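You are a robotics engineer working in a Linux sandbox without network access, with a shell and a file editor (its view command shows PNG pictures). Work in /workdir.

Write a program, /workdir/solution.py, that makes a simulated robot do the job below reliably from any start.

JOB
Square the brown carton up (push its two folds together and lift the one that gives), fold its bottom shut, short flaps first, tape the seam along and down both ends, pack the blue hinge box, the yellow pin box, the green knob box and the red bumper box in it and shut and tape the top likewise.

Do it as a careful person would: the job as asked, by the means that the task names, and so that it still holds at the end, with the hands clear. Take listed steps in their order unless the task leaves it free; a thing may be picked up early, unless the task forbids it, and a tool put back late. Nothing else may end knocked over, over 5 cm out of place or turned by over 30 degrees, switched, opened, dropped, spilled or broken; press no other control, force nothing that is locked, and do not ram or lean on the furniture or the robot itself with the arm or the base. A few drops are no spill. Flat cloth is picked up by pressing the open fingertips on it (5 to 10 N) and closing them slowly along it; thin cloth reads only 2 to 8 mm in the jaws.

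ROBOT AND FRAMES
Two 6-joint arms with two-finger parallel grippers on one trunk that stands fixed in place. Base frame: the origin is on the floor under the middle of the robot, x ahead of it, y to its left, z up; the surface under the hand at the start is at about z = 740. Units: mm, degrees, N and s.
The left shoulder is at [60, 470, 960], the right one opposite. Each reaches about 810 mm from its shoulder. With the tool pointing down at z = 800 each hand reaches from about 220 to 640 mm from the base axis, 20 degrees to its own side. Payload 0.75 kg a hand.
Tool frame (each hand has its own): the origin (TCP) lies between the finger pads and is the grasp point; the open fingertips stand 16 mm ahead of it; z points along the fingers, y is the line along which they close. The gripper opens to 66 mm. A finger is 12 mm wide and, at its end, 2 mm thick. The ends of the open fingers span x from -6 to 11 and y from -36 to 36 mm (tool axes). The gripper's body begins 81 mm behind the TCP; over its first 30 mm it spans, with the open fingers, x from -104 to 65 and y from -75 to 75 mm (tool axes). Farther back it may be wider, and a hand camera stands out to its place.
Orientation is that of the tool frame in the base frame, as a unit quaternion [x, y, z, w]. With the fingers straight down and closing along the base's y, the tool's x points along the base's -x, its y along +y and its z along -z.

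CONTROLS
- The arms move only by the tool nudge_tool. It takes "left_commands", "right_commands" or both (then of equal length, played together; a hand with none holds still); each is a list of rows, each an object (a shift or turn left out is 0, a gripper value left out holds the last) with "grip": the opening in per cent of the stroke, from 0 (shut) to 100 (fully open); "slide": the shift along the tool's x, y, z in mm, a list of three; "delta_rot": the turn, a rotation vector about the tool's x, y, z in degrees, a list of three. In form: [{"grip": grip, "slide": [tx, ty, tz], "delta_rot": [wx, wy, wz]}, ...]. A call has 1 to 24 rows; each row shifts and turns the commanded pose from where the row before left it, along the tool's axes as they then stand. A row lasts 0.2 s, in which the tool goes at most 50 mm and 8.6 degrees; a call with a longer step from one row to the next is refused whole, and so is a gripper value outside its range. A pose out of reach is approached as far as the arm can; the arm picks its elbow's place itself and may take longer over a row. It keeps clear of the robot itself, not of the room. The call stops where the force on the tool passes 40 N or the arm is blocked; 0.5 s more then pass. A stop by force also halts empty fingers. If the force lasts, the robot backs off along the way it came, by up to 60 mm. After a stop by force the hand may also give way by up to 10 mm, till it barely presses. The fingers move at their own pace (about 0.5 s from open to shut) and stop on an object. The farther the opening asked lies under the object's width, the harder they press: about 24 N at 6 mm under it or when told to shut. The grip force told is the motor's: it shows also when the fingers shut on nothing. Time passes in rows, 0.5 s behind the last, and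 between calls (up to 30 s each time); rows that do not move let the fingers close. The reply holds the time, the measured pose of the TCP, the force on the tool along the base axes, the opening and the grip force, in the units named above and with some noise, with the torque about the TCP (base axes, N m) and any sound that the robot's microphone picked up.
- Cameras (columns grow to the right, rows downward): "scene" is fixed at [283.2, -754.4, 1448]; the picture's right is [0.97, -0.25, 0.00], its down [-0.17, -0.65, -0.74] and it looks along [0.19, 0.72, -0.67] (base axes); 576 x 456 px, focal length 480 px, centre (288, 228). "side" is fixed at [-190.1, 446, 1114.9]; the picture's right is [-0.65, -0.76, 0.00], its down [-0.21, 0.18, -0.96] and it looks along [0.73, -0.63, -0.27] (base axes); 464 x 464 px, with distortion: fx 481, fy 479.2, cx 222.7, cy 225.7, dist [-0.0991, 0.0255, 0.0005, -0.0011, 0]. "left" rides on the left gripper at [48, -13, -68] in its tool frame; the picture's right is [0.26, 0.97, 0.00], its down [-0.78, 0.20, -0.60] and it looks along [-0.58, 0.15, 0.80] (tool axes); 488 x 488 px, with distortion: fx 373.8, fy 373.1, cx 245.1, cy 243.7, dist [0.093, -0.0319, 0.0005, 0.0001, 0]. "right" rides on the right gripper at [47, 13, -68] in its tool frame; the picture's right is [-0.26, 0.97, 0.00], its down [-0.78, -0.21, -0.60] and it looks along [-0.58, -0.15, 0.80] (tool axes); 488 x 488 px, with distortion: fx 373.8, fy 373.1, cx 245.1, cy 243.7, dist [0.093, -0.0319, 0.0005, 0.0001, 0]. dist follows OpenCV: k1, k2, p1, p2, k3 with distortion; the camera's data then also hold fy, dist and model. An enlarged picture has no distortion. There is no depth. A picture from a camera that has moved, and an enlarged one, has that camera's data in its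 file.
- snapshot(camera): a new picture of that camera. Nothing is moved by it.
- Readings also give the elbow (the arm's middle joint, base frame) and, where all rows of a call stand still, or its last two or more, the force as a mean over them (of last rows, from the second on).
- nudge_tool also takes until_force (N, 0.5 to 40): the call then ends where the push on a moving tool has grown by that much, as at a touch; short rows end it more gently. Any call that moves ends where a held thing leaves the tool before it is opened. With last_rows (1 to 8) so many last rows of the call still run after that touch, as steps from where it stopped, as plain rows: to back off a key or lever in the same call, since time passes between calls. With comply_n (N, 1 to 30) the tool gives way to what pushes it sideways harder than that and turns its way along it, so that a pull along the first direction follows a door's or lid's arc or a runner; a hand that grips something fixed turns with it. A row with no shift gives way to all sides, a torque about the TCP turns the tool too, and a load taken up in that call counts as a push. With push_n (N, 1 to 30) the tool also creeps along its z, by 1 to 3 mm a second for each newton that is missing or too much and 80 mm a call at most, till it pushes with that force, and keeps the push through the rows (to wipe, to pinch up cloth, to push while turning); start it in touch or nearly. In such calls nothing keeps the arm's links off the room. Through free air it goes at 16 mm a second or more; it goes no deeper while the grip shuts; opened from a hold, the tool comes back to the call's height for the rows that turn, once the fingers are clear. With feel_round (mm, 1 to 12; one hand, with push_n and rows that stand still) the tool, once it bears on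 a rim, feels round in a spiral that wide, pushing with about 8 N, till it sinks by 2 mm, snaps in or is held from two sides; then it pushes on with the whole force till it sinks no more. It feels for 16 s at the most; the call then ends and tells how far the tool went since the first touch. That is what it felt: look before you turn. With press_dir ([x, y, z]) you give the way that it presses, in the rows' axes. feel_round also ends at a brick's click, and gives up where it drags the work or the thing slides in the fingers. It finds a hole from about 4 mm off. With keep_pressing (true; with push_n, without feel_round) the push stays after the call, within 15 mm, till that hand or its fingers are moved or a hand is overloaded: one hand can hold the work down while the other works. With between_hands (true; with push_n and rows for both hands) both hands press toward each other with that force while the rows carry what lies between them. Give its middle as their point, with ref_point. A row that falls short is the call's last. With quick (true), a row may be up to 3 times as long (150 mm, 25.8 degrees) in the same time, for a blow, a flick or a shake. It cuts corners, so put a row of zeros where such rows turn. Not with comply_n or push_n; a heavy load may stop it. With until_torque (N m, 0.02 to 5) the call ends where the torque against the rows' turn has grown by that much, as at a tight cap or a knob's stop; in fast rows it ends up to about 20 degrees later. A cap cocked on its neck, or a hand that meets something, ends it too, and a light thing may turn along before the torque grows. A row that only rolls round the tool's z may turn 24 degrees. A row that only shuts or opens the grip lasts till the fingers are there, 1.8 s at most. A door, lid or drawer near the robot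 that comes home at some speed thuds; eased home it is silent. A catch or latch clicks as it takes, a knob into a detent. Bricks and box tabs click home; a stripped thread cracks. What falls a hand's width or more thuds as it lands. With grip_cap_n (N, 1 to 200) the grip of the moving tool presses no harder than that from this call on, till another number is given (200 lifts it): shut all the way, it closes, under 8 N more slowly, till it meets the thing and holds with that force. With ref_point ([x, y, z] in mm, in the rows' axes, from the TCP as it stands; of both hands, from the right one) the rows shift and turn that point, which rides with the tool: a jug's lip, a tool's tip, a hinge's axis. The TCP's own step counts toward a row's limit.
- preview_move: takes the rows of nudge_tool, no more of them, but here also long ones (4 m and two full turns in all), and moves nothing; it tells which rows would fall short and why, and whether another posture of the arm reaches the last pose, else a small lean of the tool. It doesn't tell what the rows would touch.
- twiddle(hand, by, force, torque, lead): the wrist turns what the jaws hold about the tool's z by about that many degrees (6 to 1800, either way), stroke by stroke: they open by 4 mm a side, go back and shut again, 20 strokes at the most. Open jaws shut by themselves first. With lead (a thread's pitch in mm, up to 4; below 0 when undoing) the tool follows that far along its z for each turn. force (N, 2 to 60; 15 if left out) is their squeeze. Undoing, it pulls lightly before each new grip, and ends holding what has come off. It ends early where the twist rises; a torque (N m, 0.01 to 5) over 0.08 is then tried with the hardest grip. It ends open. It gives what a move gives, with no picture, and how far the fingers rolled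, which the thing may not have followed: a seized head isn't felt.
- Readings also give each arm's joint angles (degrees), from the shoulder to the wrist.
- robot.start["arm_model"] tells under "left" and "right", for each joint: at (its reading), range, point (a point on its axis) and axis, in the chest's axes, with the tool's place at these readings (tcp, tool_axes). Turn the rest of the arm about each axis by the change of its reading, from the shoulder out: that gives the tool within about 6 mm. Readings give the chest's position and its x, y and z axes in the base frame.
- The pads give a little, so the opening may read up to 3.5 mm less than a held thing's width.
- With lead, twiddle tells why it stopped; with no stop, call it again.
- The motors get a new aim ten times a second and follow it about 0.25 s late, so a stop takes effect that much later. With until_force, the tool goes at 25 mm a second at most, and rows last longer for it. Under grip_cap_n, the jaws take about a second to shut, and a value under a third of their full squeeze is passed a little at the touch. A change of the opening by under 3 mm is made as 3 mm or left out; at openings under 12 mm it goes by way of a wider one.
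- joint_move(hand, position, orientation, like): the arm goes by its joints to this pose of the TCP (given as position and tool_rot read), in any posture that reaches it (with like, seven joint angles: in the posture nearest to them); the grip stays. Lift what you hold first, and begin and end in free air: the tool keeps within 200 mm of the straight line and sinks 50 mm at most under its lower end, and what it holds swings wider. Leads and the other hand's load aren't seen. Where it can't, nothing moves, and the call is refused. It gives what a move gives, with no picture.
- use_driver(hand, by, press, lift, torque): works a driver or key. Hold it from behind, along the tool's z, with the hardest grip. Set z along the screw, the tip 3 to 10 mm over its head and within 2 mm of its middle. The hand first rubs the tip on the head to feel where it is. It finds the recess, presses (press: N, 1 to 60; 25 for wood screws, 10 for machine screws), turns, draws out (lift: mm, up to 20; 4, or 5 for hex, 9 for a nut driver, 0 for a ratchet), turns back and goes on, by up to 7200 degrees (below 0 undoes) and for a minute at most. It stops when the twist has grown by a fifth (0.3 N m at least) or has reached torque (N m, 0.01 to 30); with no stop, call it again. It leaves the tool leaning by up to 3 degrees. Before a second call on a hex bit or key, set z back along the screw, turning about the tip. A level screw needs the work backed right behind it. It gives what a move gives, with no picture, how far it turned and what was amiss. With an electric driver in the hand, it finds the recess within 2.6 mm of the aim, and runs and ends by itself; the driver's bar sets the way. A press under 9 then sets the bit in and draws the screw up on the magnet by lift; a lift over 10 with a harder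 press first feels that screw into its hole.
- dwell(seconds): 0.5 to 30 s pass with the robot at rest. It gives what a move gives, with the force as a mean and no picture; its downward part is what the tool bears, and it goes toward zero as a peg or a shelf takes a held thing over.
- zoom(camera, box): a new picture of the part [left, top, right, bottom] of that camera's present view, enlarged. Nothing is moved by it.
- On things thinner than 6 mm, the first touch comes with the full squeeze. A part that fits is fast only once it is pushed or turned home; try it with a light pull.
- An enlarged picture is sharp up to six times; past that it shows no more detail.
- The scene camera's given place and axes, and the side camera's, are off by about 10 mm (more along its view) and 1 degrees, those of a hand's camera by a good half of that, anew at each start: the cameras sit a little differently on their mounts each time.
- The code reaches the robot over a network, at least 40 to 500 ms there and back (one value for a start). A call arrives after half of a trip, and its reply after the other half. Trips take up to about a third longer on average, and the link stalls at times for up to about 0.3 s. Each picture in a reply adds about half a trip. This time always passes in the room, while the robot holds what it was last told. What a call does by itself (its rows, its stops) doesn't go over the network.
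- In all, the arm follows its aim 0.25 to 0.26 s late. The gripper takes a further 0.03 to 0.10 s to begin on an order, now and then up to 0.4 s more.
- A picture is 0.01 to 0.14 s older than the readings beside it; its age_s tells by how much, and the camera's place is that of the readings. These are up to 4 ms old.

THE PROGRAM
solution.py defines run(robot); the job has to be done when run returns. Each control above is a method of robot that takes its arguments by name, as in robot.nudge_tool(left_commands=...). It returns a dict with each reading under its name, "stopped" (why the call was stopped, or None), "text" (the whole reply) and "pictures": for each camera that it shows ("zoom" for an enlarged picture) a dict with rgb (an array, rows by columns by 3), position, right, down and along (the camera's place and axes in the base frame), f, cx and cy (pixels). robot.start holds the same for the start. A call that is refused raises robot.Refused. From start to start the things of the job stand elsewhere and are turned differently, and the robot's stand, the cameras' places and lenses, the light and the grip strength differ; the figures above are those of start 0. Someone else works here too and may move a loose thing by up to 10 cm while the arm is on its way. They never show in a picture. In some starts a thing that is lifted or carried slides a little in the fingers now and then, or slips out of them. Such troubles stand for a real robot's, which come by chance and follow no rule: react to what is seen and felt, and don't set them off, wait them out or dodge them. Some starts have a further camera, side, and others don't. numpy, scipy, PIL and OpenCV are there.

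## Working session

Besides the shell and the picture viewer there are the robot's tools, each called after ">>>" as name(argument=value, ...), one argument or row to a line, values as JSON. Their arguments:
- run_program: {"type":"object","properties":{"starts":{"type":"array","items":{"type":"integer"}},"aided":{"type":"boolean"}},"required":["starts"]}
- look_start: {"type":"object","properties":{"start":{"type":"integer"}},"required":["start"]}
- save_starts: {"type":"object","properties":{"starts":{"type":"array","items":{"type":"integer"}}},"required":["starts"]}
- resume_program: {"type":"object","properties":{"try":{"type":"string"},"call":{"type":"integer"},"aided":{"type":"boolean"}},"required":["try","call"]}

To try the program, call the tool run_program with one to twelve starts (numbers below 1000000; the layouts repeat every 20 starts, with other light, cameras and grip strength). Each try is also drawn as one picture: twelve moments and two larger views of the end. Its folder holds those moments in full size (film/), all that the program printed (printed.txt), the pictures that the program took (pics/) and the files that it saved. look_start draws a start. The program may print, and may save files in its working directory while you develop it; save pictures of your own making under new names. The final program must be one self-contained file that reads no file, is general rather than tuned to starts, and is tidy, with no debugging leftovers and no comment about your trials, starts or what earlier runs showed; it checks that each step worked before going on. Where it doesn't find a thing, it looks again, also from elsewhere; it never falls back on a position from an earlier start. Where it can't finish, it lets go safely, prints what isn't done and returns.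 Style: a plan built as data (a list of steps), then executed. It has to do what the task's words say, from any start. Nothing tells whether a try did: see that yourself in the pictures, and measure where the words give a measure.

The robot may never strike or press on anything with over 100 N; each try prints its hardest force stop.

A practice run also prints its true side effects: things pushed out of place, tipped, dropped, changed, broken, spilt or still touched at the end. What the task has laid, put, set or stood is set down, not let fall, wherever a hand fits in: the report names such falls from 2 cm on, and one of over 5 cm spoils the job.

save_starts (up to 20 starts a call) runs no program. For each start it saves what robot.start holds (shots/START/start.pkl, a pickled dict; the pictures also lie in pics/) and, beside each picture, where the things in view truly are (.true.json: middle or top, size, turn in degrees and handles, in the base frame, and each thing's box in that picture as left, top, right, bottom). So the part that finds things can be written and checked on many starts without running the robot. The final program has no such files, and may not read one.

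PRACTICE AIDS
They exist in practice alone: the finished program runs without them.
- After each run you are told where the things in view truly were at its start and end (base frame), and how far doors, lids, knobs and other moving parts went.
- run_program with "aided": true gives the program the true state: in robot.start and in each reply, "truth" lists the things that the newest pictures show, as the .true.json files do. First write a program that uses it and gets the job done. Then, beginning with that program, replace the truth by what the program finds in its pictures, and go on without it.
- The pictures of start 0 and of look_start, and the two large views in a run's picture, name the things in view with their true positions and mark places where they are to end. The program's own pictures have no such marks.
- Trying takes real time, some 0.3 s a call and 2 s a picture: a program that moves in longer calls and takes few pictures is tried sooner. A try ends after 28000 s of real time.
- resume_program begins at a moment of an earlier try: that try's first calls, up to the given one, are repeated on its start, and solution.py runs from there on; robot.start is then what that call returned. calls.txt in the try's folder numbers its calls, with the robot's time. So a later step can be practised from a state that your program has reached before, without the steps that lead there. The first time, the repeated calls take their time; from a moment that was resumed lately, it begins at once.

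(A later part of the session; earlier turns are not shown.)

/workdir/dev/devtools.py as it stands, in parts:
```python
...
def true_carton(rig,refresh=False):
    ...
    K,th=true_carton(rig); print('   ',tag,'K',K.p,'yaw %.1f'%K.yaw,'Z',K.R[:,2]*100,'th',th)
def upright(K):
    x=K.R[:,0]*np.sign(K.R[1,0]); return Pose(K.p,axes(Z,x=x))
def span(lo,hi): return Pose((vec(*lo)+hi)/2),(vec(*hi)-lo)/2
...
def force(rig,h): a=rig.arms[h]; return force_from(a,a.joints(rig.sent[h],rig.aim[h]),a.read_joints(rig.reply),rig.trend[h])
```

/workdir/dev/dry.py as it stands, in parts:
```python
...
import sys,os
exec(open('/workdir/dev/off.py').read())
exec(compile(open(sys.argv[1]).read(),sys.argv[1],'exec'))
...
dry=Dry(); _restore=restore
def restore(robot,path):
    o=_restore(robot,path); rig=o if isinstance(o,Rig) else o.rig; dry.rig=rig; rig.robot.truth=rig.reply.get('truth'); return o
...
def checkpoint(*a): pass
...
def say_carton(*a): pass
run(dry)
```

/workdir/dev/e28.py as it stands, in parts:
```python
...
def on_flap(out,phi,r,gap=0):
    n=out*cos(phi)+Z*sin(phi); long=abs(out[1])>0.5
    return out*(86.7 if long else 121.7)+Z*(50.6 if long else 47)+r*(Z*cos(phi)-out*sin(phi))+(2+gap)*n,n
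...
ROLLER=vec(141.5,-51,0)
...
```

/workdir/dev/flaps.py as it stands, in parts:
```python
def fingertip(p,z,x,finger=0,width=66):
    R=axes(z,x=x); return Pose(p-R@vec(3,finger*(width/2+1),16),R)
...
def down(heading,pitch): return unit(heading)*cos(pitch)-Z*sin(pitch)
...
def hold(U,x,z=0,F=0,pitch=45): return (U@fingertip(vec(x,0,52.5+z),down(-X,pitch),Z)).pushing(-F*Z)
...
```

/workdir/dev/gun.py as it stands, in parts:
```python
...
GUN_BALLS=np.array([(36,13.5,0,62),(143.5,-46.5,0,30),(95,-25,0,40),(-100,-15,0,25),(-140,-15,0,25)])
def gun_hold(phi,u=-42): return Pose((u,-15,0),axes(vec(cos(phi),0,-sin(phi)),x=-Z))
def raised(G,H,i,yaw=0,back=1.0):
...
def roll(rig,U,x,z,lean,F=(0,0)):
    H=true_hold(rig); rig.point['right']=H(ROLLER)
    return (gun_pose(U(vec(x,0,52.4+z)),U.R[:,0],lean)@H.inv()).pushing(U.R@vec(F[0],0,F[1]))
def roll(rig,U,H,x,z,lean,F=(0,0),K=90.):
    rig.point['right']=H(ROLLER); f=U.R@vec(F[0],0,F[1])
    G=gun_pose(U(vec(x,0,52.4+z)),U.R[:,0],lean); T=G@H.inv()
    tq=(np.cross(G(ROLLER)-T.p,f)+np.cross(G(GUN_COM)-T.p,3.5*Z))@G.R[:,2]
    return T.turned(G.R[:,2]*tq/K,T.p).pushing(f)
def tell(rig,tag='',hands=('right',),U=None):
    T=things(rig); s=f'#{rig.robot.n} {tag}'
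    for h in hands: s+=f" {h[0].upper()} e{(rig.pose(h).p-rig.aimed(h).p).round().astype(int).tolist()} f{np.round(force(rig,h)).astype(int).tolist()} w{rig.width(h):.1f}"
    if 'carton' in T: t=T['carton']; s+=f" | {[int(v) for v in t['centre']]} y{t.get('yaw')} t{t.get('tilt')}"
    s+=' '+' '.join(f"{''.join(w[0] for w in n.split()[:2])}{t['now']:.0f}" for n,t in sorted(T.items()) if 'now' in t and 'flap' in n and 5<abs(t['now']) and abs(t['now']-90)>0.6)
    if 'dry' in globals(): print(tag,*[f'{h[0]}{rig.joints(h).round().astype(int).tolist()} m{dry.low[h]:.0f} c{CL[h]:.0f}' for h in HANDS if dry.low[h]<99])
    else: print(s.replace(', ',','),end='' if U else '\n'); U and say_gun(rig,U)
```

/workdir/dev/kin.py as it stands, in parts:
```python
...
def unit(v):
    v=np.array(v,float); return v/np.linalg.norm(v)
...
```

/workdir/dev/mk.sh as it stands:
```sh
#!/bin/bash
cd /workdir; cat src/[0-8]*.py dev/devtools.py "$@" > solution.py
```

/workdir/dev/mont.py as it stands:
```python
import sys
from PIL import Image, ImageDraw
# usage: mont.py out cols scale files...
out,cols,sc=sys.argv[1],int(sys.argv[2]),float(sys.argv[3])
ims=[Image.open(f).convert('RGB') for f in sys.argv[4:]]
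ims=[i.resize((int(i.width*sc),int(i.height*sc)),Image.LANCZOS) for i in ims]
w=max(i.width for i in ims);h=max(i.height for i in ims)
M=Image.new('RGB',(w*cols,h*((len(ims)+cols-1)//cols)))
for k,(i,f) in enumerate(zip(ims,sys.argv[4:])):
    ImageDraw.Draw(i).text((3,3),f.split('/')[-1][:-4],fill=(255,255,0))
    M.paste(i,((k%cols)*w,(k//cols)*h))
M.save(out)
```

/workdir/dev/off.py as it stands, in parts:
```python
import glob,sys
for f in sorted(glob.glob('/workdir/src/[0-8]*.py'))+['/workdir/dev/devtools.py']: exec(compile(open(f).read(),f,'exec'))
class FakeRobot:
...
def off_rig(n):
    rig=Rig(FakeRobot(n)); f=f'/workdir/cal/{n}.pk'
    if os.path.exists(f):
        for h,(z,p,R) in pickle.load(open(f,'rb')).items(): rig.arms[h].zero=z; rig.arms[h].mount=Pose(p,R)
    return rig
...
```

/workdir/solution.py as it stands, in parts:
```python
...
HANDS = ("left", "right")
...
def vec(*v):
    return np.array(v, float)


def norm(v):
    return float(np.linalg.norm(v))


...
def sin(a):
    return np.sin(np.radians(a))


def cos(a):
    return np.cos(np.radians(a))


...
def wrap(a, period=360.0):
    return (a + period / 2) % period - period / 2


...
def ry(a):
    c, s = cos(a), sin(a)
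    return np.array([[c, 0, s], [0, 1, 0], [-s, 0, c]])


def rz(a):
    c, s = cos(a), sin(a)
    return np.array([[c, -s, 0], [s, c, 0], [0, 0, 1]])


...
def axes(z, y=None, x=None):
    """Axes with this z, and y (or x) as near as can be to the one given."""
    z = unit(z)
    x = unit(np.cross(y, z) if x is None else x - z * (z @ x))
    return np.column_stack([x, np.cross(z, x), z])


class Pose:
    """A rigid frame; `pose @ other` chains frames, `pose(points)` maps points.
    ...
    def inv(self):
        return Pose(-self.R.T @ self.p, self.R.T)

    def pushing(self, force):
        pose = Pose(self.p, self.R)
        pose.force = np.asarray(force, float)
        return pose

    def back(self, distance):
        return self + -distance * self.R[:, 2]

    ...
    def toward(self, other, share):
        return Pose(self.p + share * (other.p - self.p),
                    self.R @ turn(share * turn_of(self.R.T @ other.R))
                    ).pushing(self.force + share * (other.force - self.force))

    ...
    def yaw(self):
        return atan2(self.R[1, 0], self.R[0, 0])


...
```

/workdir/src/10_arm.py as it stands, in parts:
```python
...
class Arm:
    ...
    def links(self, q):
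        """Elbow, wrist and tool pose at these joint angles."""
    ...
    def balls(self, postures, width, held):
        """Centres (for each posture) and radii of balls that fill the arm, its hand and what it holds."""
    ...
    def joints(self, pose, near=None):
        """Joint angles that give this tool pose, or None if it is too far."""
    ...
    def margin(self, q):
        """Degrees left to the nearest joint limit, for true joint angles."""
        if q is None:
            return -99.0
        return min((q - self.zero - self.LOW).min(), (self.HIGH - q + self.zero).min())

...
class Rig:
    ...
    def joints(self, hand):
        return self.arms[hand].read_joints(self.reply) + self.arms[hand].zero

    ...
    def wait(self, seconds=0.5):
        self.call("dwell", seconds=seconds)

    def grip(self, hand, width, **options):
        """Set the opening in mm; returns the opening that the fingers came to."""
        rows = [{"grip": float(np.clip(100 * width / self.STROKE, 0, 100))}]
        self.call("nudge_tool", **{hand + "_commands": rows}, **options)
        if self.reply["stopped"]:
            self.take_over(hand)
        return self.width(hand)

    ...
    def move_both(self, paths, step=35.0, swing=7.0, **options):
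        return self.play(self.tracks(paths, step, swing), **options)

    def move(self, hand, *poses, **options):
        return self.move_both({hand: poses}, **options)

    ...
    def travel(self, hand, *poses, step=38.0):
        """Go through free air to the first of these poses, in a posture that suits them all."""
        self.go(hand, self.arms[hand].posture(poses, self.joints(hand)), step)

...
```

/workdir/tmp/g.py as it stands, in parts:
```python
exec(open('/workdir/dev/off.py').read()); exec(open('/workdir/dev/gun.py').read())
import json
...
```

View /workdir/tmp/a.png

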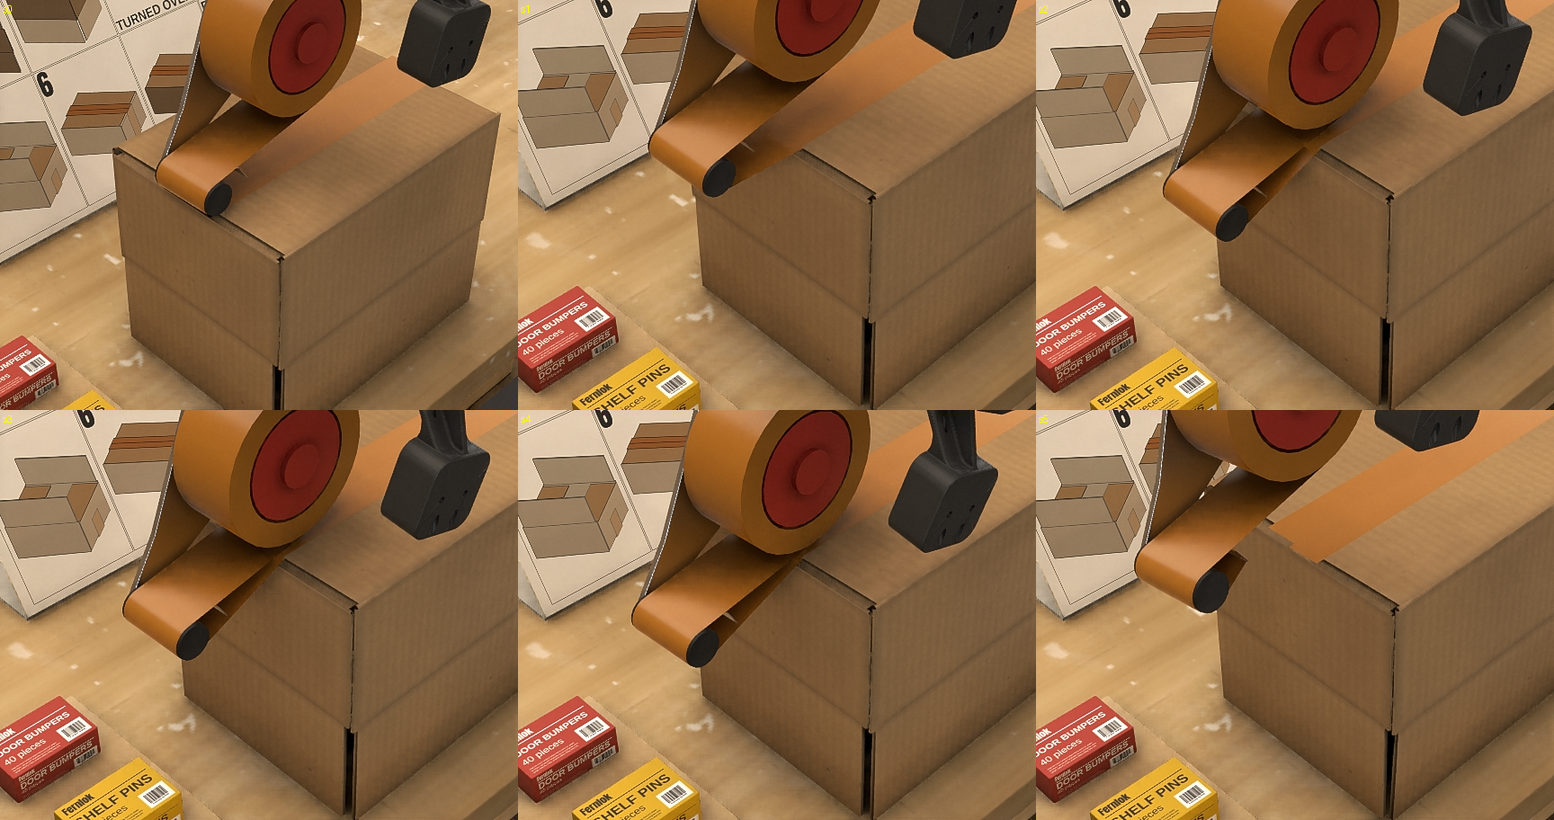

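```bash
cd /workdir
cat > tmp/s1.py <<'EOF'
exec(open('/workdir/dev/off.py').read()); exec(open('/workdir/dev/flaps.py').read()); exec(open('/workdir/dev/gun.py').read())
import itertools
rig=off_rig(17)
for a in rig.arms.values(): a.zero=np.zeros(6)
L,R=rig.arms['left'],rig.arms['right']
blocks=dict(table=span((255,-900,0),(1100,400,740)),platform=span((-400,-330,0),(185,330,840)),
   leaflet=(Pose((615,-230,740),ry(18))+ry(18)@vec(60,0,140),vec(60,240,145)))
def clear(c,r,blocks):
    g=[]
    for pose,half in blocks.values():
        b=np.abs(pose.inv()(c))-half; g.append(np.linalg.norm(np.maximum(b,0),axis=-1)+np.minimum(b.max(-1),0))
    return (np.min(g,0)-r).min()
PATH=[(-160,-50,-12,0),(-135,-50,-12,6),(-135,0,-12,6),(-115,12,-14,0),(-50,12,-14,0),(30,12,-14,0),(110,12,-10,0),(125,12,20,0),(135,0,60,-5),(135,-50,62,-6),(140,-50,25,0)]
def track(arm,P):
    best=None
    q0=arm.joints(P[0])
    if q0 is None: return None,-99
    for q in (wrap(q0),wrap(q0*(1,1,1,1,-1,1)+(0,0,0,180,0,180))):
        Q=[q]
        for a,b in zip(P,P[1:]):
            for s in(.33,.66,1):
                q=arm.joints(a.toward(b,s),q)
                if q is None: return None,-99
            Q.append(q)
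        m=min(arm.margin(q) for q in Q)
        if best is None or m>best[1]: best=(np.array(Q),m)
    return best
def slack(arm,Q): return min(606-norm(arm.links(q)[1]-arm.shoulder) for q in Q)
def evaluate(th,xc,yc,phi):
    H=gun_hold(phi,-46).inv(); held=[np.c_[H(GUN_BALLS[:,:3]),GUN_BALLS[:,3]-4]]; out=[]
    for zc in (876,795):
        U=Pose((xc,yc,zc),rz(th))
        P=[roll(rig,U,H,x,z,l,(F,0)) for x,z,l,F in PATH]
        Q,m=track(R,P)
        if m<3: return None
        c,r=R.balls(Q,22,held); cl=clear(c,r,blocks); sing=np.abs(Q[1:10,4]).min()
        # left, side hold
        best=(-99,)
        for xs,ps,pitch,cam in itertools.product((-20,30,80),(20,45,70),(30,45,60),(0,)):
            Pl=U@fingertip(vec(xs,-66,52.4),down(-X*cos(ps)+Y*sin(ps),pitch),Z); q,ml=track(L,[Pl])
            if ml<5: continue
            cl_,rl=L.balls(q,0,[]); gap=(cdist(cl_[0],c[4:].reshape(-1,3))-rl[:,None]-np.tile(r,len(c)-4)).min()
            s=min(gap,clear(cl_,rl,blocks),slack(L,q)*1.5)
            if s>best[0]: best=(round(s),xs,ps,pitch,round(gap),round(slack(L,q)))
        q,mh=track(L,[hold(U,70,0,0,40)]); 
        if mh<5: return None
        out.append((round(m),round(slack(R,Q)),round(cl),round(sing),round(slack(L,q)),best))
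    return out
if __name__=='__main__':
  res=[]
  for th,xc,yc,phi in itertools.product((90,105,120,135,150,165),(370,400,430),(-260,-210,-160,-110,-60),(70,85)):
    o=evaluate(th,xc,yc,phi)
    if o: res.append((min(min(a[1],a[2]*2,a[4],a[5][0]*2,a[0]*4,a[3]*3) for a in o),th,xc,yc,phi,o))
  for r in sorted(res,reverse=True)[:22]: print(str(r).replace(' ',''))
EOF
time python3 tmp/s1.py
```

```text
(-198,90,400,-210,85,[(10,24,110,24,38,(-99,)),(4,27,29,44,47,(-99,))])
(-198,90,370,-210,85,[(14,31,109,24,55,(-99,)),(6,34,29,44,65,(-99,))])
real	0m2.068s
user	0m2.039s
sys	0m0.080s
```

```bash
cd /workdir && cat > tmp/s2.py <<'EOF'
__name__='x'; exec(open('/workdir/tmp/s1.py').read())
for th,xc,yc,phi in((135,400,-160,70),(160,400,-110,70),(120,400,-210,70)):
  H=gun_hold(phi,-46).inv(); U=Pose((xc,yc,876),rz(th)); q=None; print(th)
  for x,z,l,F in PATH[1::2]+PATH[-1:]:
    P=roll(rig,U,H,x,z,l,(F,0)); q=R.joints(P,q); print('  ',x,l,P.p,q,round(606-norm(P.back(200).p-R.shoulder)))
  Pl=U@fingertip(vec(30,-66,52.4),down(-X*cos(45)+Y*sin(45),45),Z); print(Pl.p,L.joints(Pl),round(606-norm(Pl.back(200).p-L.shoulder)))
EOF
python3 tmp/s2.py
```

```text
135
   -135 -12 [ 547.9 -307.9 1054.3] [  1.5   8.8 107.   88.   48.3  96.4] 200
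   -115 -14 [ 538.1 -298.1 1113.6] [  4.4   1.7 103.4  77.6  43.7 103.2] 186
   30 -14 [ 435.6 -195.6 1113.6] [ 27.  -11.5 118.2  79.4  22.1 108.4] 245
   125 20 [ 290.2  -50.2 1128.9] [ 75.3  -6.7 110.7 102.4 -36.7  65.8] 215
   135 62 [199.4  40.6 998.2] [ 95.3  26.7 100.8  81.9 -70.3  54.1] 176
   140 25 [ 268.   -28.  1063.5] [ 80.8   1.4 115.1  87.7 -42.5  81.9] 233
[425.5 -78.7 937.6] [ -48.1   44.3   56.1  -38.2   49.8 -120.7] 46
160
   -135 -12 [ 596.6 -181.5 1054.3] [ 11.6  33.4  68.3  75.2  64.5 110.6] 74
   -115 -14 [ 583.5 -176.8 1113.6] [ 13.2  26.8  67.2  70.2  62.2 110.8] 71
   30 -14 [ 447.3 -127.2 1113.6] [ 25.4   4.8  99.5  76.7  47.7 103.1] 171
   125 20 [ 254.1  -56.9 1128.9] [ 66.6 -15.7 119.7 139.1  -6.1  19.2] 252
   135 62 [133.5 -13.  998.2] [ 99.7  10.  129.   60.3 -59.7  71.3] 293
   140 25 [ 224.6  -46.2 1063.5] [ 74.5 -10.6 128.7  53.8 -16.4 103.4] 292
[388.7 -25.5 937.6] [ -53.8   25.6   89.3  -21.4   22.1 -152.1] 135
120
   -135 -12 [ 504.6 -391.2 1054.3] [ -7.5  -4.3 123.6  94.3  43.1  91.4] 269
   -115 -14 [ 497.6 -379.1 1113.6] [ -3.5 -11.9 118.5  79.8  36.7 102.9] 247
   30 -14 [ 425.1 -253.6 1113.6] [ 27.1 -20.9 126.7  63.5   8.4 129.1] 283
   125 20 [ 322.4  -75.5 1128.9] [ 74.9  -3.3 106.8 103.  -50.5  69.7] 199
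   135 62 [258.2  35.6 998.2] [ 89.6  33.3  88.9  89.  -77.5  47.9] 134
   140 25 [ 306.7  -48.4 1063.5] [ 79.    5.8 109.4  94.5 -54.4  80.5] 209
[ 445.6 -138.   937.6] None -38
```

```bash
cd /workdir && sed -i 's/(90,105,120,135,150,165),(370,400,430),(-260,-210,-160,-110,-60),(70,85)/(105,120,130,140,150,165),(370,400,430),(-210,-160,-110,-60),(55,62,90,100)/' tmp/s1.py && time python3 tmp/s1.py
```

```text
(8,120,430,-60,100,[(22,69,72,45,182,(29,80,70,30,37,19)),(13,70,4,52,195,(36,80,70,30,37,24))])
(8,120,430,-110,100,[(31,118,72,46,143,(10,80,45,30,10,74)),(21,119,4,56,154,(10,80,45,30,10,79))])
(8,105,370,-160,100,[(24,99,77,48,123,(10,80,45,30,10,19)),(15,99,4,67,134,(10,80,45,30,10,24))])
(4,105,370,-110,100,[(18,50,77,53,163,(2,80,45,30,2,50)),(9,50,4,64,175,(10,80,45,30,10,55))])
(-14,165,370,-60,100,[(31,98,20,45,119,(39,-20,70,30,39,165)),(22,101,-7,62,130,(39,-20,70,30,39,171))])
(-14,165,370,-110,100,[(33,111,20,47,71,(39,-20,70,30,39,131)),(22,114,-7,66,81,(39,-20,70,30,39,137))])
(-14,165,370,-160,100,[(23,120,20,49,22,(39,-20,70,30,39,94)),(13,123,-7,69,31,(39,-20,70,30,39,100))])
(-14,150,370,-60,100,[(43,174,44,43,169,(39,-20,70,30,39,108)),(33,178,-7,58,181,(39,-20,70,30,39,113))])
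(-14,150,370,-110,100,[(40,186,44,44,121,(39,-20,70,30,39,76)),(31,190,-7,62,132,(39,-20,70,30,39,81))])
(-14,150,370,-160,100,[(34,193,44,44,74,(39,-20,70,30,39,42)),(25,196,-7,64,83,(39,-20,70,30,39,47))])
(-14,150,370,-210,100,[(25,193,44,42,25,(38,30,70,30,38,53)),(18,197,-7,66,34,(38,30,70,30,38,58))])
(-14,140,400,-60,100,[(40,179,39,44,183,(39,-20,70,30,39,42)),(29,182,-7,56,196,(39,-20,70,30,39,46))])
(-14,140,400,-110,100,[(43,209,39,45,138,(38,30,70,30,38,62)),(34,213,-7,60,149,(38,30,70,30,38,67))])
(-14,140,400,-160,100,[(39,214,39,45,92,(38,30,70,30,38,30)),(30,218,-7,63,102,(38,30,70,30,38,35))])
(-14,140,400,-210,100,[(34,212,39,44,45,(37,80,70,30,37,45)),(25,216,-7,65,55,(37,80,70,30,37,50))])
(-14,140,370,-60,100,[(40,180,67,46,194,(39,-20,70,30,39,66)),(29,182,-7,57,207,(39,-20,70,30,39,71))])
(-14,140,370,-110,100,[(41,229,67,47,147,(39,-20,70,30,39,35)),(31,232,-7,62,159,(39,-20,70,30,39,40))])
(-14,140,370,-160,100,[(37,243,67,47,101,(38,30,70,30,38,52)),(28,248,-7,64,111,(38,30,70,30,38,56))])
(-14,140,370,-210,100,[(32,242,67,46,53,(37,80,70,30,37,65)),(23,246,-7,66,63,(37,80,70,30,37,70))])
(-14,130,430,-60,100,[(32,123,39,44,182,(37,80,70,30,37,68)),(22,124,-7,52,195,(38,30,70,30,38,26))])
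(-14,130,430,-110,100,[(39,171,39,46,140,(37,80,70,30,37,42)),(28,173,-7,57,152,(37,80,70,30,37,47))])
(-14,130,430,-160,100,[(42,220,39,47,97,(19,80,70,30,37,13)),(32,222,-7,61,107,(16,80,70,45,18,10))])
real	0m3.923s
user	0m4.072s
sys	0m0.040s
```

```bash
cd /workdir && python3 - <<'EOF'
s=open('dev/gun.py').read()
s=s.replace("def gun_hold(phi,u=-42): return Pose((u,-15,0),axes(vec(cos(phi),0,-sin(phi)),x=-Z))","def gun_hold(phi,u=-42): return Pose((u,-15,0),axes(vec(cos(phi),0,-sin(abs(phi))),x=vec(-1,0,-1)*np.sign(phi)))")
open('dev/gun.py','w').write(s)
EOF
sed -i 's/(55,62,90,100)/(-45,-55,-65,-90)/' tmp/s1.py && time python3 tmp/s1.py
```

```text
(32,150,370,-60,-45,[(31,41,44,47,169,(39,-20,70,30,39,108)),(23,75,16,32,181,(39,-20,70,30,39,113))])
(32,150,370,-110,-45,[(40,52,44,47,121,(39,-20,70,30,39,76)),(31,88,16,33,132,(39,-20,70,30,39,81))])
(32,150,370,-160,-45,[(42,60,44,50,74,(39,-20,70,30,39,42)),(37,95,16,36,83,(39,-20,70,30,39,47))])
(32,140,370,-110,-45,[(27,62,67,44,147,(39,-20,70,30,39,35)),(20,75,16,28,159,(39,-20,70,30,39,40))])
(32,140,370,-160,-45,[(36,101,67,44,101,(38,30,70,30,38,52)),(28,124,16,29,111,(38,30,70,30,38,56))])
(32,140,370,-210,-45,[(36,102,67,47,53,(37,80,70,30,37,65)),(35,141,16,33,63,(37,80,70,30,37,70))])
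(32,130,400,-160,-45,[(25,52,67,43,109,(37,80,70,30,37,36)),(18,65,16,27,119,(37,80,70,30,37,41))])
(32,130,370,-160,-45,[(24,49,83,43,119,(37,80,70,30,37,58)),(17,62,16,27,130,(37,80,70,30,37,63))])
(32,130,370,-210,-45,[(30,97,83,43,73,(36,80,70,30,37,24)),(26,112,16,28,83,(37,80,70,30,37,29))])
(28,130,430,-160,-45,[(25,53,39,44,97,(19,80,70,30,37,13)),(18,66,14,28,107,(16,80,70,45,18,10))])
(26,140,400,-110,-45,[(28,66,39,45,138,(38,30,70,30,38,62)),(21,80,13,30,149,(38,30,70,30,38,67))])
(26,140,400,-160,-45,[(37,76,39,46,92,(38,30,70,30,38,30)),(29,113,13,31,102,(38,30,70,30,38,35))])
(26,140,400,-210,-45,[(40,76,39,48,45,(37,80,70,30,37,45)),(36,113,13,34,55,(37,80,70,30,37,50))])
(25,150,370,-210,-45,[(40,62,44,52,25,(38,30,70,30,38,53)),(43,98,16,40,34,(38,30,70,30,38,58))])
(24,150,370,-60,-55,[(36,73,44,31,169,(39,-20,70,30,39,108)),(28,106,12,18,181,(39,-20,70,30,39,113))])
(24,150,370,-110,-55,[(44,84,44,33,121,(39,-20,70,30,39,76)),(34,118,12,21,132,(39,-20,70,30,39,81))])
(24,150,370,-160,-55,[(49,91,44,37,74,(39,-20,70,30,39,42)),(40,124,12,26,83,(39,-20,70,30,39,47))])
(24,150,370,-210,-55,[(47,92,44,40,25,(38,30,70,30,38,53)),(40,126,12,29,34,(38,30,70,30,38,58))])
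(24,140,400,-60,-55,[(24,53,39,30,183,(39,-20,70,30,39,42)),(17,64,12,15,196,(39,-20,70,30,39,46))])
(24,140,400,-110,-55,[(34,101,39,29,138,(38,30,70,30,38,62)),(25,114,12,15,149,(38,30,70,30,38,67))])
(24,140,400,-160,-55,[(42,108,39,31,92,(38,30,70,30,38,30)),(33,143,12,17,102,(38,30,70,30,38,35))])
(24,140,400,-210,-55,[(47,108,39,35,45,(37,80,70,30,37,45)),(39,143,12,23,55,(37,80,70,30,37,50))])
real	0m6.970s
user	0m7.064s
sys	0m0.060s
```

```bash
cd /workdir
cat > dev/geo.py <<'EOF'
def hand_points(w,skip=14):
    P=[]
    for d in np.arange(skip,84,7.):
        for s in(1,-1):
            for x in np.linspace(max(-30,-2-d*.364),min(30,8+d*.364),4):
                for y in(w/2+d*.087,w/2+2+d*.445): P.append((x,s*y,16-d))
    def box(lo,hi,n): P.extend(np.stack(np.meshgrid(*[np.linspace(a,b,k) for a,b,k in zip(lo,hi,n)]),-1).reshape(-1,3))
    box((-30,-75,-111),(30,75,-67),(4,9,3)); box((30,-34,-88),(65,34,-69),(3,5,2)); box((-104,-25,-168),(-30,25,-111),(5,3,4)); box((-35,-35,-200),(35,35,-111),(3,3,4))
    return np.array(P)
def slabs(short=(0,0),long=(0,0)):
    B={}
    for s,a in zip((1,-1),short):
        n=s*X*cos(a)+Z*sin(a); d=Z*cos(a)-s*X*sin(a); B['s%d'%s]=(Pose(s*X*121.7+Z*47+d*42.7,np.column_stack([d,np.cross(n,d),n])),vec(42.7,83,1.8))
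        B['sw%d'%s]=(Pose(s*X*121.7-Z*1),vec(1.8,85,49))
    for s,a in zip((1,-1),long):
        n=s*Y*cos(a)+Z*sin(a); d=Z*cos(a)-s*Y*sin(a); B['l%d'%s]=(Pose(s*Y*86.7+Z*50.6+d*42.7,np.column_stack([d,np.cross(n,d),n])),vec(42.7,120,1.8))
        B['lw%d'%s]=(Pose(s*Y*86.7),vec(120,1.8,50.6))
    return B
def gap_to(P,U,w,B,skip=14):
    c=(U.inv()@P)(hand_points(w,skip)); g={}
    for k,(pose,half) in B.items():
        b=np.abs(pose.inv()(c))-half; g[k]=(np.linalg.norm(np.maximum(b,0),axis=-1)+np.minimum(b.max(-1),0)).min()
    k=min(g,key=g.get); return f'{k}:{g[k]:.0f}'
EOF
cat > tmp/s3.py <<'EOF'
__name__='x'; exec(open('/workdir/tmp/s1.py').read()); exec(open('/workdir/dev/geo.py').read())
def rep(tag,arm,P,U,w,Bs):
    Q,m=track(arm,P)
    if Q is None: print(tag,'unreachable',[round(606-norm(p.back(200).p-arm.shoulder)) for p in P]); return
    c,r=arm.balls(Q,w,[]); print(tag,'m%d slack%d env%d q5 %d'%(m,slack(arm,Q),clear(c,r,blocks),np.abs(Q[:,4]).min()),Q[0].round().astype(int),*[gap_to(p,U,w,B) for p,B in zip(P,Bs)])
def short_push(U,s,phi,F=0,gap=0):
    p,n=on_flap(s*X,phi,np.interp(phi,(0,90),(65,55)),gap)
    return (U@fingertip(p,down(-s*X+Y*(0.15 if s>0 else -0.25),np.interp(phi,(0,135),(40,64) if s>0 else (48,66))),Z*cam[s])).pushing(-F*U.R@n)
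def far_push(U,phi,F=0,gap=0):
    p,n=on_flap(-Y,phi,66,gap)
    return (U@fingertip(p+X*50,down(-X*0.8+Y,np.interp(phi,(0,90),(35,45))),Z*cam[0])).pushing(-F*U.R@n)
def near_push(U,phi,F=0,gap=0):
    p,n=on_flap(Y,phi,np.interp(phi,(30,90),(64,53)),gap)
    return (U@fingertip(p-X*50,-Z,X*cam[2],cam[2])).pushing(-F*U.R@n)
def wedge(U,z): return U@fingertip(vec(0,35,47+z),down(-Y,83),Y*cam[3])
for zc in(876,795):
 for c in(1,-1):
  cam={1:c,-1:c,0:c,2:c,3:c}; print('cam',c,zc)
  U=Pose((380,-160,zc),rz(140)); A=(0,30,60,90,124)
  rep('sL',L,[short_push(U,1,a) for a in A],U,0,[slabs((a,a)) for a in A])
  rep('sR',R,[short_push(U,-1,a) for a in A],U,0,[slabs((a,a)) for a in A])
  A=(0,30,60,90)
  rep('far',L,[far_push(U,a) for a in A],U,0,[slabs((90,90),(0,a)) for a in A])
  rep('near',R,[near_push(U,a) for a in A],U,66,[slabs((90,90),(a,90)) for a in A])
  rep('wedge',R,[wedge(U,-16)]*4,U,66,[{k:v for k,v in slabs((90,90),(0,a)).items() if k[0]=='l'} for a in A])
  print('hands',[round(cdist(far_push(U,a)(hand_points(0)),wedge(U,-16)(hand_points(66))).min()) for a in A],[round(cdist(far_push(U,90)(hand_points(0)),near_push(U,a)(hand_points(66))).min()) for a in A])
EOF
python3 tmp/s3.py
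```

```text
cam 1 876
sL m20 slack52 env125 q5 30 [-75  20  89  42  31 125] s1:3 s1:10 l-1:3 l-1:2 s1:-2
sR m25 slack60 env103 q5 75 [ 13  33  63  39 101  68] s-1:0 s-1:8 l1:3 l1:-1 l1:-2
far m31 slack71 env168 q5 42 [ -46   30   75  -55   46 -104] l-1:-1 l-1:7 l-1:6 l-1:3
near m46 slack165 env185 q5 70 [ 33  -4 104   0  79  73] l1:-0 l1:1 l1:9 l1:14
wedge m59 slack186 env155 q5 58 [ 43  11 103   1  59  -7] l1:1 l1:1 l1:1 l1:1
hands [60, 41, 20, 16] [122, 96, 76, 74]
cam -1 876
sL m26 slack46 env113 q5 31 [-75  20  88  40  32 -53] s1:3 s1:10 l-1:3 l-1:1 s1:-2
sR m25 slack60 env126 q5 75 [  13   33   63   39  101 -111] s-1:0 s-1:8 l1:1 l1:-0 s-1:-1
far m31 slack66 env172 q5 43 [-46  30  74 -54  46  74] l-1:-1 l-1:7 l-1:6 l-1:3
near m46 slack167 env185 q5 69 [  34   -4  105    0   79 -106] l1:-0 l1:1 l1:9 l1:14
wedge m2 slack191 env155 q5 58 [ 43  10 105   1  58 173] l1:4 l1:4 l1:4 l1:4
hands [77, 46, 32, 37] [110, 85, 66, 63]
cam 1 795
sL m22 slack64 env50 q5 22 [-75  26  96  62  23 102] s1:3 s1:10 l-1:3 l-1:2 s1:-2
sR m32 slack82 env70 q5 65 [13 37 72 38 91 60] s-1:0 s-1:8 l1:3 l1:-1 l1:-2
far m25 slack83 env104 q5 34 [-46  36  81 -67  40 -89] l-1:-1 l-1:7 l-1:6 l-1:3
near m53 slack198 env106 q5 55 [ 33   1 115   0  64  73] l1:-0 l1:1 l1:9 l1:14
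wedge m51 slack210 env84 q5 44 [ 43  18 110   1  45  -8] l1:1 l1:1 l1:1 l1:1
hands [60, 41, 20, 16] [122, 96, 76, 74]
cam -1 795
sL m21 slack59 env56 q5 23 [-75  26  95  60  23 -75] s1:3 s1:10 l-1:3 l-1:1 s1:-2
sR m33 slack83 env70 q5 65 [  13   37   72   38   91 -119] s-1:0 s-1:8 l1:1 l1:-0 s-1:-1
far m25 slack79 env104 q5 34 [-46  36  80 -66  40  90] l-1:-1 l-1:7 l-1:6 l-1:3
near m54 slack200 env106 q5 55 [  34    1  115    0   64 -106] l1:-0 l1:1 l1:9 l1:14
wedge m2 slack216 env84 q5 44 [ 43  18 111   1  44 172] l1:4 l1:4 l1:4 l1:4
hands [77, 46, 32, 37] [110, 85, 66, 63]
```

```bash
cd /workdir && cat > dev/flaps.py <<'EOF'
def fingertip(p,z,x,finger=0,width=66):
    R=axes(z,x=x); return Pose(p-R@vec(3,finger*(width/2+1),16),R)
def on_flap(out,phi,r,gap=0):
    n=out*cos(phi)+Z*sin(phi); long=abs(out[1])>0.5
    return out*(86.7 if long else 121.7)+Z*(50.6 if long else 47)+r*(Z*cos(phi)-out*sin(phi))+(2+gap)*n,n
def down(heading,pitch): return unit(heading)*cos(pitch)-Z*sin(pitch)
def short_push(U,s,phi,F=0,gap=0):
    p,n=on_flap(s*X,phi,np.interp(phi,(0,90),(65,55)),gap)
    return (U@fingertip(p,down(-s*X-Y*(s<0)*np.interp(phi,(0,50),(0.25,0)),np.interp(phi,(0,135),(40,65) if s>0 else (44,66))),Z)).pushing(-F*U.R@n)
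def far_push(U,phi,F=0,gap=0,side=0):
    p,n=on_flap(-Y,phi,66,gap)
    return (U@fingertip(p+X*60,down(-X*0.8+Y,np.interp(phi,(0,90),(35,45))),Z)).pushing(U.R@(-F*n+side*Y))
def near_push(U,phi,F=0,gap=0):
    p,n=on_flap(Y,phi,np.interp(phi,(30,90),(64,53)),gap)
    return (U@fingertip(p-X*45,-Z,X,-1)).pushing(-F*U.R@n)
def wedge(U,z): return U@fingertip(vec(0,30,47+z),down(-Y,86),Y)
def hold(U,x,z=0,F=0,pitch=40): return (U@fingertip(vec(x,0,52.5+z),down(-X,pitch),Z)).pushing(-F*Z)
def pin(U,z=0,F=0,fx=0): return (U@fingertip(vec(10,-66,52.5+z),down(-X*cos(65)+Y*sin(65),33),Z)).pushing(U.R@vec(fx,0,-F))
def grasp_ends(U,s,z,gap=0,F=0,pitch=38): return (U@fingertip(vec(s*(123.5+gap),0,z),down(-s*X,pitch),Z)).pushing(-s*F*U.R[:,0])
SIDE={'left':1,'right':-1}
def furnish(rig,U=None,half=(126,91,136)):
    rig.blocks.update(table=span((255,-900,0),(1100,400,740)),platform=span((-400,-330,0),(185,330,840)),leaflet=(Pose((615,-230,740),ry(18))+ry(18)@vec(60,0,140),vec(60,240,145)),
      gun=span((300,-650,740),(640,-470,800)),boxes=span((350,10,740),(530,240,792)))
    if U is not None: rig.blocks['carton']=(U,vec(*half))
def shift(rig,U,V,z=20,lift=8,F=6):
    path=[U+Z*lift]+[U.toward(V,a)+Z*lift for a in np.linspace(0,1,7)[1:]]
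    for h,s in SIDE.items():
        rig.grip(h,66); rig.travel(h,grasp_ends(U,s,z,30),*[grasp_ends(k,s,z) for k in path])
    rig.move_both({h:[grasp_ends(U,s,z,3),grasp_ends(U,s,z,0,F)] for h,s in SIDE.items()},step=6)
    rig.move_both({h:[grasp_ends(k,s,z,0,F) for k in path+[V]] for h,s in SIDE.items()},step=12,swing=4)
    rig.move_both({h:[grasp_ends(V,s,z),grasp_ends(V,s,z,30)] for h,s in SIDE.items()},step=5)
EOF
python3 - <<'EOF'
s=open('/workdir/dev/devtools.py').read()
s=s.replace("def upright(K):\n    x=K.R[:,0]*np.sign(K.R[1,0])","def upright(K):\n    x=K.R[:,0]*np.sign(K.R[1,0]-0.5*K.R[0,0])")
open('/workdir/dev/devtools.py','w').write(s)
s=open('/workdir/dev/dry.py').read()
s=s.replace("run(dry)","DRYK=[None]\n_tc=true_carton\ndef true_carton(rig,r=False): return (DRYK[0],90) if DRYK[0] else _tc(rig)\nrun(dry)")
open('/workdir/dev/dry.py','w').write(s)
s=open('/workdir/dev/devtools.py').read()
s+="DRYK=[None]\n"
open('/workdir/dev/devtools.py','w').write(s)
EOF
cat dev/flaps.py dev/gun.py > dev/shut.py && cat >> dev/shut.py <<'EOF'
def shut(rig):
    U=upright(true_carton(rig)[0]); furnish(rig,U)
    for h in HANDS: rig.grip(h,0)
    P={h:[short_push(U,s,0,0,25)]+[short_push(U,s,f,4*min(1,f/50)) for f in np.linspace(0,124,14)] for h,s in SIDE.items()}
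    for h in HANDS: rig.travel(h,*P[h])
    rig.move_both(P,step=8); rig.wait(4); tell(rig,'short',HANDS)
    rig.move_both({h:[short_push(U,s,f) for f in (105,85,60)]+[short_push(U,s,60).back(90)] for h,s in SIDE.items()},step=12); tell(rig,'',HANDS)
    U=upright(true_carton(rig)[0]); rig.grip('right',66)
    N=[far_push(U,0,0,25)]+[far_push(U,f,7*min(1,f/12)) for f in np.linspace(0,90,13)]
    rig.travel('left',*N); rig.travel('right',wedge(U,130),wedge(U,-16))
    rig.move('right',wedge(U,35)); rig.move('right',wedge(U,5),wedge(U,-16).pushing(-4*Z),step=5); tell(rig,'wedge',HANDS)
    rig.move('left',*N[1:],far_push(U,90,12),step=6); tell(rig,'far',HANDS)
    rig.move('right',wedge(U,20),wedge(U,130),step=15); tell(rig,'',HANDS)
    V=upright(true_carton(rig)[0])
    furnish(rig,V-Z*42,(126,91,95)); rig.blocks['flap']=(V+V.R@vec(0,87,90),vec(120,3,46))
    A=np.linspace(0,90,13); F=[near_push(V,0,0,20)+Z*60,near_push(V,0,0,20)]+[near_push(V,f,7*min(1,f/12)) for f in A]+[near_push(V,90,14)]
    B=[far_push(U,90,20,0,-0.7*min(0,f.force@V.R[:,1])) for f in F]
    rig.travel('right',*F); rig.move('left',B[0],step=5)
    rig.move_both({'right':F[1:7],'left':B[1:7]},step=7); tell(rig,'near30',HANDS)
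    rig.move_both({'right':F[7:],'left':B[7:]},step=7); tell(rig,'near',HANDS); print(V.inv()(F[-1](vec(3,0,16))))
    del rig.blocks['flap']
    rig.move('left',far_push(U,90),far_push(U,90,0,30).back(30),step=8); rig.grip('left',66)
    U=upright(true_carton(rig)[0])
    rig.travel('left',hold(U,90,35),hold(U,85)); rig.move('left',hold(U,85,8),hold(U,85),hold(U,85,0,16),step=6)
    rig.move('right',near_push(V,90),near_push(V,90,0,50),step=10); tell(rig,'held',HANDS); say_carton(rig)
EOF
cat dev/shut.py > dev/e29.py && cat >> dev/e29.py <<'EOF'
def run(robot):
    rig=restore(robot,'027_start17/a')
    U=upright(true_carton(rig)[0]); furnish(rig,U); V=Pose((380,-160,876),rz(140))
    shift(rig,U,V); tell(rig,'shift',HANDS); say_carton(rig); DRYK[0]=V
    checkpoint(rig,'y')
    shut(rig)
    checkpoint(rig,'a')
EOF
python3 dev/dry.py dev/e29.py && dev/mk.sh dev/e29.py
```

```text
Traceback (most recent call last):
  File "/workdir/dev/dry.py", line 33, in <module>
    run(dry)
    ~~~^^^^^
  File "dev/e29.py", line 94, in run
  File "dev/e29.py", line 30, in shift
    DRYK=[None]
        ^^^^^^^
  File "/workdir/src/10_arm.py", line 263, in move_both
    return self.play(self.tracks(paths, step, swing), **options)
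                     ~~~~~~~~~~~^^^^^^^^^^^^^^^^^^^^
  File "/workdir/src/10_arm.py", line 257, in tracks
    raise Failed(f"the {hand} hand cannot reach {goal.p.round()}")
Failed: the left hand cannot reach [306. -49. 912.]
```

```bash
cd /workdir && sed -i 's/down(-s\*X,pitch),Z)).pushing(-s\*F/down(-s*X,pitch),-Z)).pushing(-s*F/' dev/flaps.py dev/shut.py dev/e29.py && python3 dev/dry.py dev/e29.py && dev/mk.sh dev/e29.py
```

```text
shift l[-80,26,99,73,32,-97] m23 c21 r[10,55,45,41,113,-125] m14 c-31
short l[-70,45,54,16,58,144] m26 c59 r[24,32,77,23,84,59] m15 c45
 l[-76,23,71,26,56,135] m26 c99 r[16,40,40,33,117,67] m10 c99
wedge l[-43,28,79,123,-47,79] m38 c99 r[43,13,99,1,63,-7] m11 c83
far l[-55,36,71,141,-41,59] m34 c22
 r[43,9,77,0,90,-7] m37 c30
near30 l[-55,36,71,141,-41,59] m34 c99 r[37,15,82,0,83,77] m35 c-11
near l[-55,36,71,141,-41,59] m34 c63 r[38,21,83,0,76,78] m44 c6
[-45.   -0.3  52.6]
held l[-75,32,81,52,34,109] m32 c32 r[38,19,76,0,84,78] m43 c83
```

>>> resume_program(
  try="027_start17",
  call=39,
  aided=true,
)

```text
start 17: the program crashed; ended at 187 s after 38 calls; force stops 0; side effects: spares carton back bottom is still touched; spares carton front bottom is still touched; picture: runs/043_start17/film.png
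truly, at the start (base frame, mm): brown carton middle [440.0, -150.0, 742.0], turned -90.0 degrees; blue hinge box middle [395.0, 180.0, 769.0], turned -90.0 degrees; brown carton inside top [395.0, -150.0, 828.0], turned -90.0 degrees; yellow pin box middle [395.0, 65.0, 764.0], turned -90.0 degrees; green knob box middle [485.0, 180.0, 769.0], turned -90.0 degrees; red bumper box middle [485.0, 65.0, 761.0], turned -90.0 degrees; spares board middle [440.0, 125.0, 744.0], turned -90.0 degrees; brown carton left bottom flap middle [350.0, -115.0, 749.0], turned to 0.0 degrees (shut 90.0, open 0.0); brown carton front bottom flap middle [346.0, -150.0, 742.0], turned to 0.0 degrees (shut 90.0, open 0.0); brown carton left wall middle [440.0, -115.0, 749.0], turned to 2.0 degrees (shut 90.0, open 0.0); brown carton back bottom flap middle [346.0, -320.0, 752.0], turned to 0.0 degrees (shut 90.0, open 0.0); brown carton back wall middle [440.0, -320.0, 752.0], turned to 178.0 degrees (shut 90.0, open 0.0); brown carton right bottom flap middle [350.0, -355.0, 745.0], turned to -0.0 degrees (shut 90.0, open 0.0); brown carton left top flap middle [530.0, -115.0, 749.0], turned to 0.0 degrees (shut 90.0, open 0.0); brown carton front top flap middle [534.0, -150.0, 742.0], turned to 0.0 degrees (shut 90.0, open 0.0); brown carton right wall middle [440.0, -355.0, 745.0], turned to 2.0 degrees (shut 90.0, open 0.0)
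truly, at the end (base frame, mm): brown carton middle [380.0, -251.0, 876.0], turned 24.0 degrees; green knob box middle [485.0, 180.0, 769.0], turned -90.0 degrees; brown carton left bottom flap middle [286.0, -215.0, 967.0], turned to 0.5 degrees (shut 90.0, open 0.0); brown carton front bottom flap middle [380.0, -251.0, 970.0], turned to 0.2 degrees (shut 90.0, open 0.0); brown carton right bottom flap middle [508.0, -118.0, 967.0], turned to 0.9 degrees (shut 90.0, open 0.0); brown carton right wall middle [509.0, -117.0, 877.0], turned to 53.8 degrees (shut 90.0, open 0.0); brown carton back bottom flap middle [415.0, -82.0, 971.0], turned to 0.5 degrees (shut 90.0, open 0.0); brown carton left wall middle [286.0, -214.0, 877.0], turned to 53.8 degrees (shut 90.0, open 0.0); brown carton back wall middle [414.0, -81.0, 877.0], turned to 126.2 degrees (shut 90.0, open 0.0); brown carton front top flap middle [380.0, -250.0, 783.0], turned to 0.2 degrees (shut 90.0, open 0.0); brown carton right top flap middle [509.0, -117.0, 787.0], turned to -0.8 degrees (shut 90.0, open 0.0); brown carton back top flap middle [414.0, -81.0, 784.0], turned to 0.7 degrees (shut 90.0, open 0.0); brown carton left top flap middle [284.0, -214.0, 787.0], turned to -1.4 degrees (shut 90.0, open 0.0); carton leaflet middle [720.0, -230.0, 873.0], turned -90.0 degrees; spares board middle [440.0, 125.0, 744.0], turned -90.0 degrees; red tape gun middle [470.0, -550.0, 769.0], turned 10.0 degrees
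truly, parts that move: brown carton left bottom flap turns from 90 (shut) to 0 (open) degrees: 0 at the start, -4 to 1.5 on the way, 0.5 at the end; brown carton front bottom flap turns from 90 (shut) to 0 (open) degrees: 0 at the start, -1.3 to 7.2 on the way, 0.2 at the end; brown carton left wall turns from 90 (shut) to 0 (open) degrees: 2 at the start, 2 to 88.4 on the way, 53.8 at the end; brown carton back bottom flap turns from 90 (shut) to 0 (open) degrees: 0 at the start, -1.3 to 0.8 on the way, 0.5 at the end; brown carton back wall turns from 90 (shut) to 0 (open) degrees: 178 at the start, 91.6 to 178 on the way, 126.2 at the end; brown carton right bottom flap turns from 90 (shut) to 0 (open) degrees: -0 at the start, -0 to 2 on the way, 0.9 at the end; brown carton left top flap turns from 90 (shut) to 0 (open) degrees: 0 at the start, -1.4 to 0 on the way, -1.4 at the end; brown carton front top flap turns from 90 (shut) to 0 (open) degrees: 0 at the start, -2.7 to 3.8 on the way, 0.2 at the end
#48 shift L e[33,28,19] f[-198,318,-28] w65.9 R e[-42,-42,15] f[-116,-32,81] w66.0 | [290,-218,876] y-33.0 t90 
     K [ 363.2 -172.2  876.3] yaw 146.6 Z [   0.    0. -100.] th 65.0
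CHECKPOINT y 49
#60 short L e[3,-4,27] f[1,-6,-16] w0.0 R e[-3,2,30] f[14,8,-34] w0.0 | [304,-229,876] y9.0 t90 
#61  L e[1,0,-3] f[-2,4,-1] w0.0 R e[-1,-1,2] f[-1,0,-1] w0.0 | [328,-253,876] y12.0 t90 
#68 wedge L e[0,3,-3] f[-2,4,3] w0.0 R e[-1,1,6] f[3,2,-11] w66.0 | [328,-253,876] y12.0 t90 
#70 far L e[7,6,-6] f[-1,-2,-10] w0.0 R e[0,-1,6] f[2,2,-9] w66.0 | [333,-268,876] y17.0 t90 fb7
#71  L e[1,7,-25] f[0,-1,-3] w0.0 R e[-2,0,-3] f[-4,-4,7] w66.0 | [371,-288,876] y16.0 t90 
#74 near30 L e[-4,11,-47] f[0,-2,-1] w0.0 R e[-10,15,-4] f[-2,0,1] w66.0 | [375,-268,876] y24.0 t90 
#75 near L e[-5,12,-50] f[-2,5,2] w0.0 R e[-4,1,-6] f[-1,-1,-8] w66.0 | [383,-257,877] y28.0 t90 
[-45.   -0.3  52.6]
Traceback (most recent call last):
  File "solution.py", line 876, in run
    shut(rig)
    ~~~~^^^^^
  File "solution.py", line 869, in shut
    rig.travel('left',hold(U,90,35),hold(U,85)); rig.move('left',hold(U,85,8),hold(U,85),hold(U,85,0,16),step=6)
    ~~~~~~~~~~^^^^^^^^^^^^^^^^^^^^^^^^^^^^^^^^^
  File "solution.py", line 464, in travel
    self.go(hand, self.arms[hand].posture(poses, self.joints(hand)), step)
                  ~~~~~~~~~~~~~~~~~~~~~~~^^^^^^^^^^^^^^^^^^^^^^^^^^
  File "solution.py", line 232, in posture
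    raise Failed(f"the {self.name} hand cannot reach {poses[0].p.round()}")
<run_path>.Failed: the left hand cannot reach [ 302. -208.  972.]
```

```bash
cd /workdir && python3 - <<'EOF'
import pickle,numpy as np
np.set_printoptions(precision=1,suppress=True)
print(open('runs/043_start17/calls.txt').read().splitlines()[38:50])
EOF
ls runs/043_start17/film | head -20; python3 dev/mont.py tmp/a.png 4 0.7 $(ls runs/043_start17/film/*.png | sed -n 1,8p)
```

```text
['39 85.7 s dwell', '40 86.7 s nudge_tool', '41 89.9 s nudge_tool', '42 92.8 s nudge_tool', '43 93.8 s nudge_tool', '44 99.3 s nudge_tool', '45 100.4 s nudge_tool', '46 102.7 s nudge_tool', '47 106.0 s nudge_tool', '48 108.3 s nudge_tool', '49 109.5 s dwell', '50 110.9 s nudge_tool']
00_84s.png
01_90s.png
02_99s.png
03_112s.png
04_120s.png
05_127s.png
06_134s.png
07_144s.png
08_152s.png
09_174s.png
10_185s.png
11_187s.png
```

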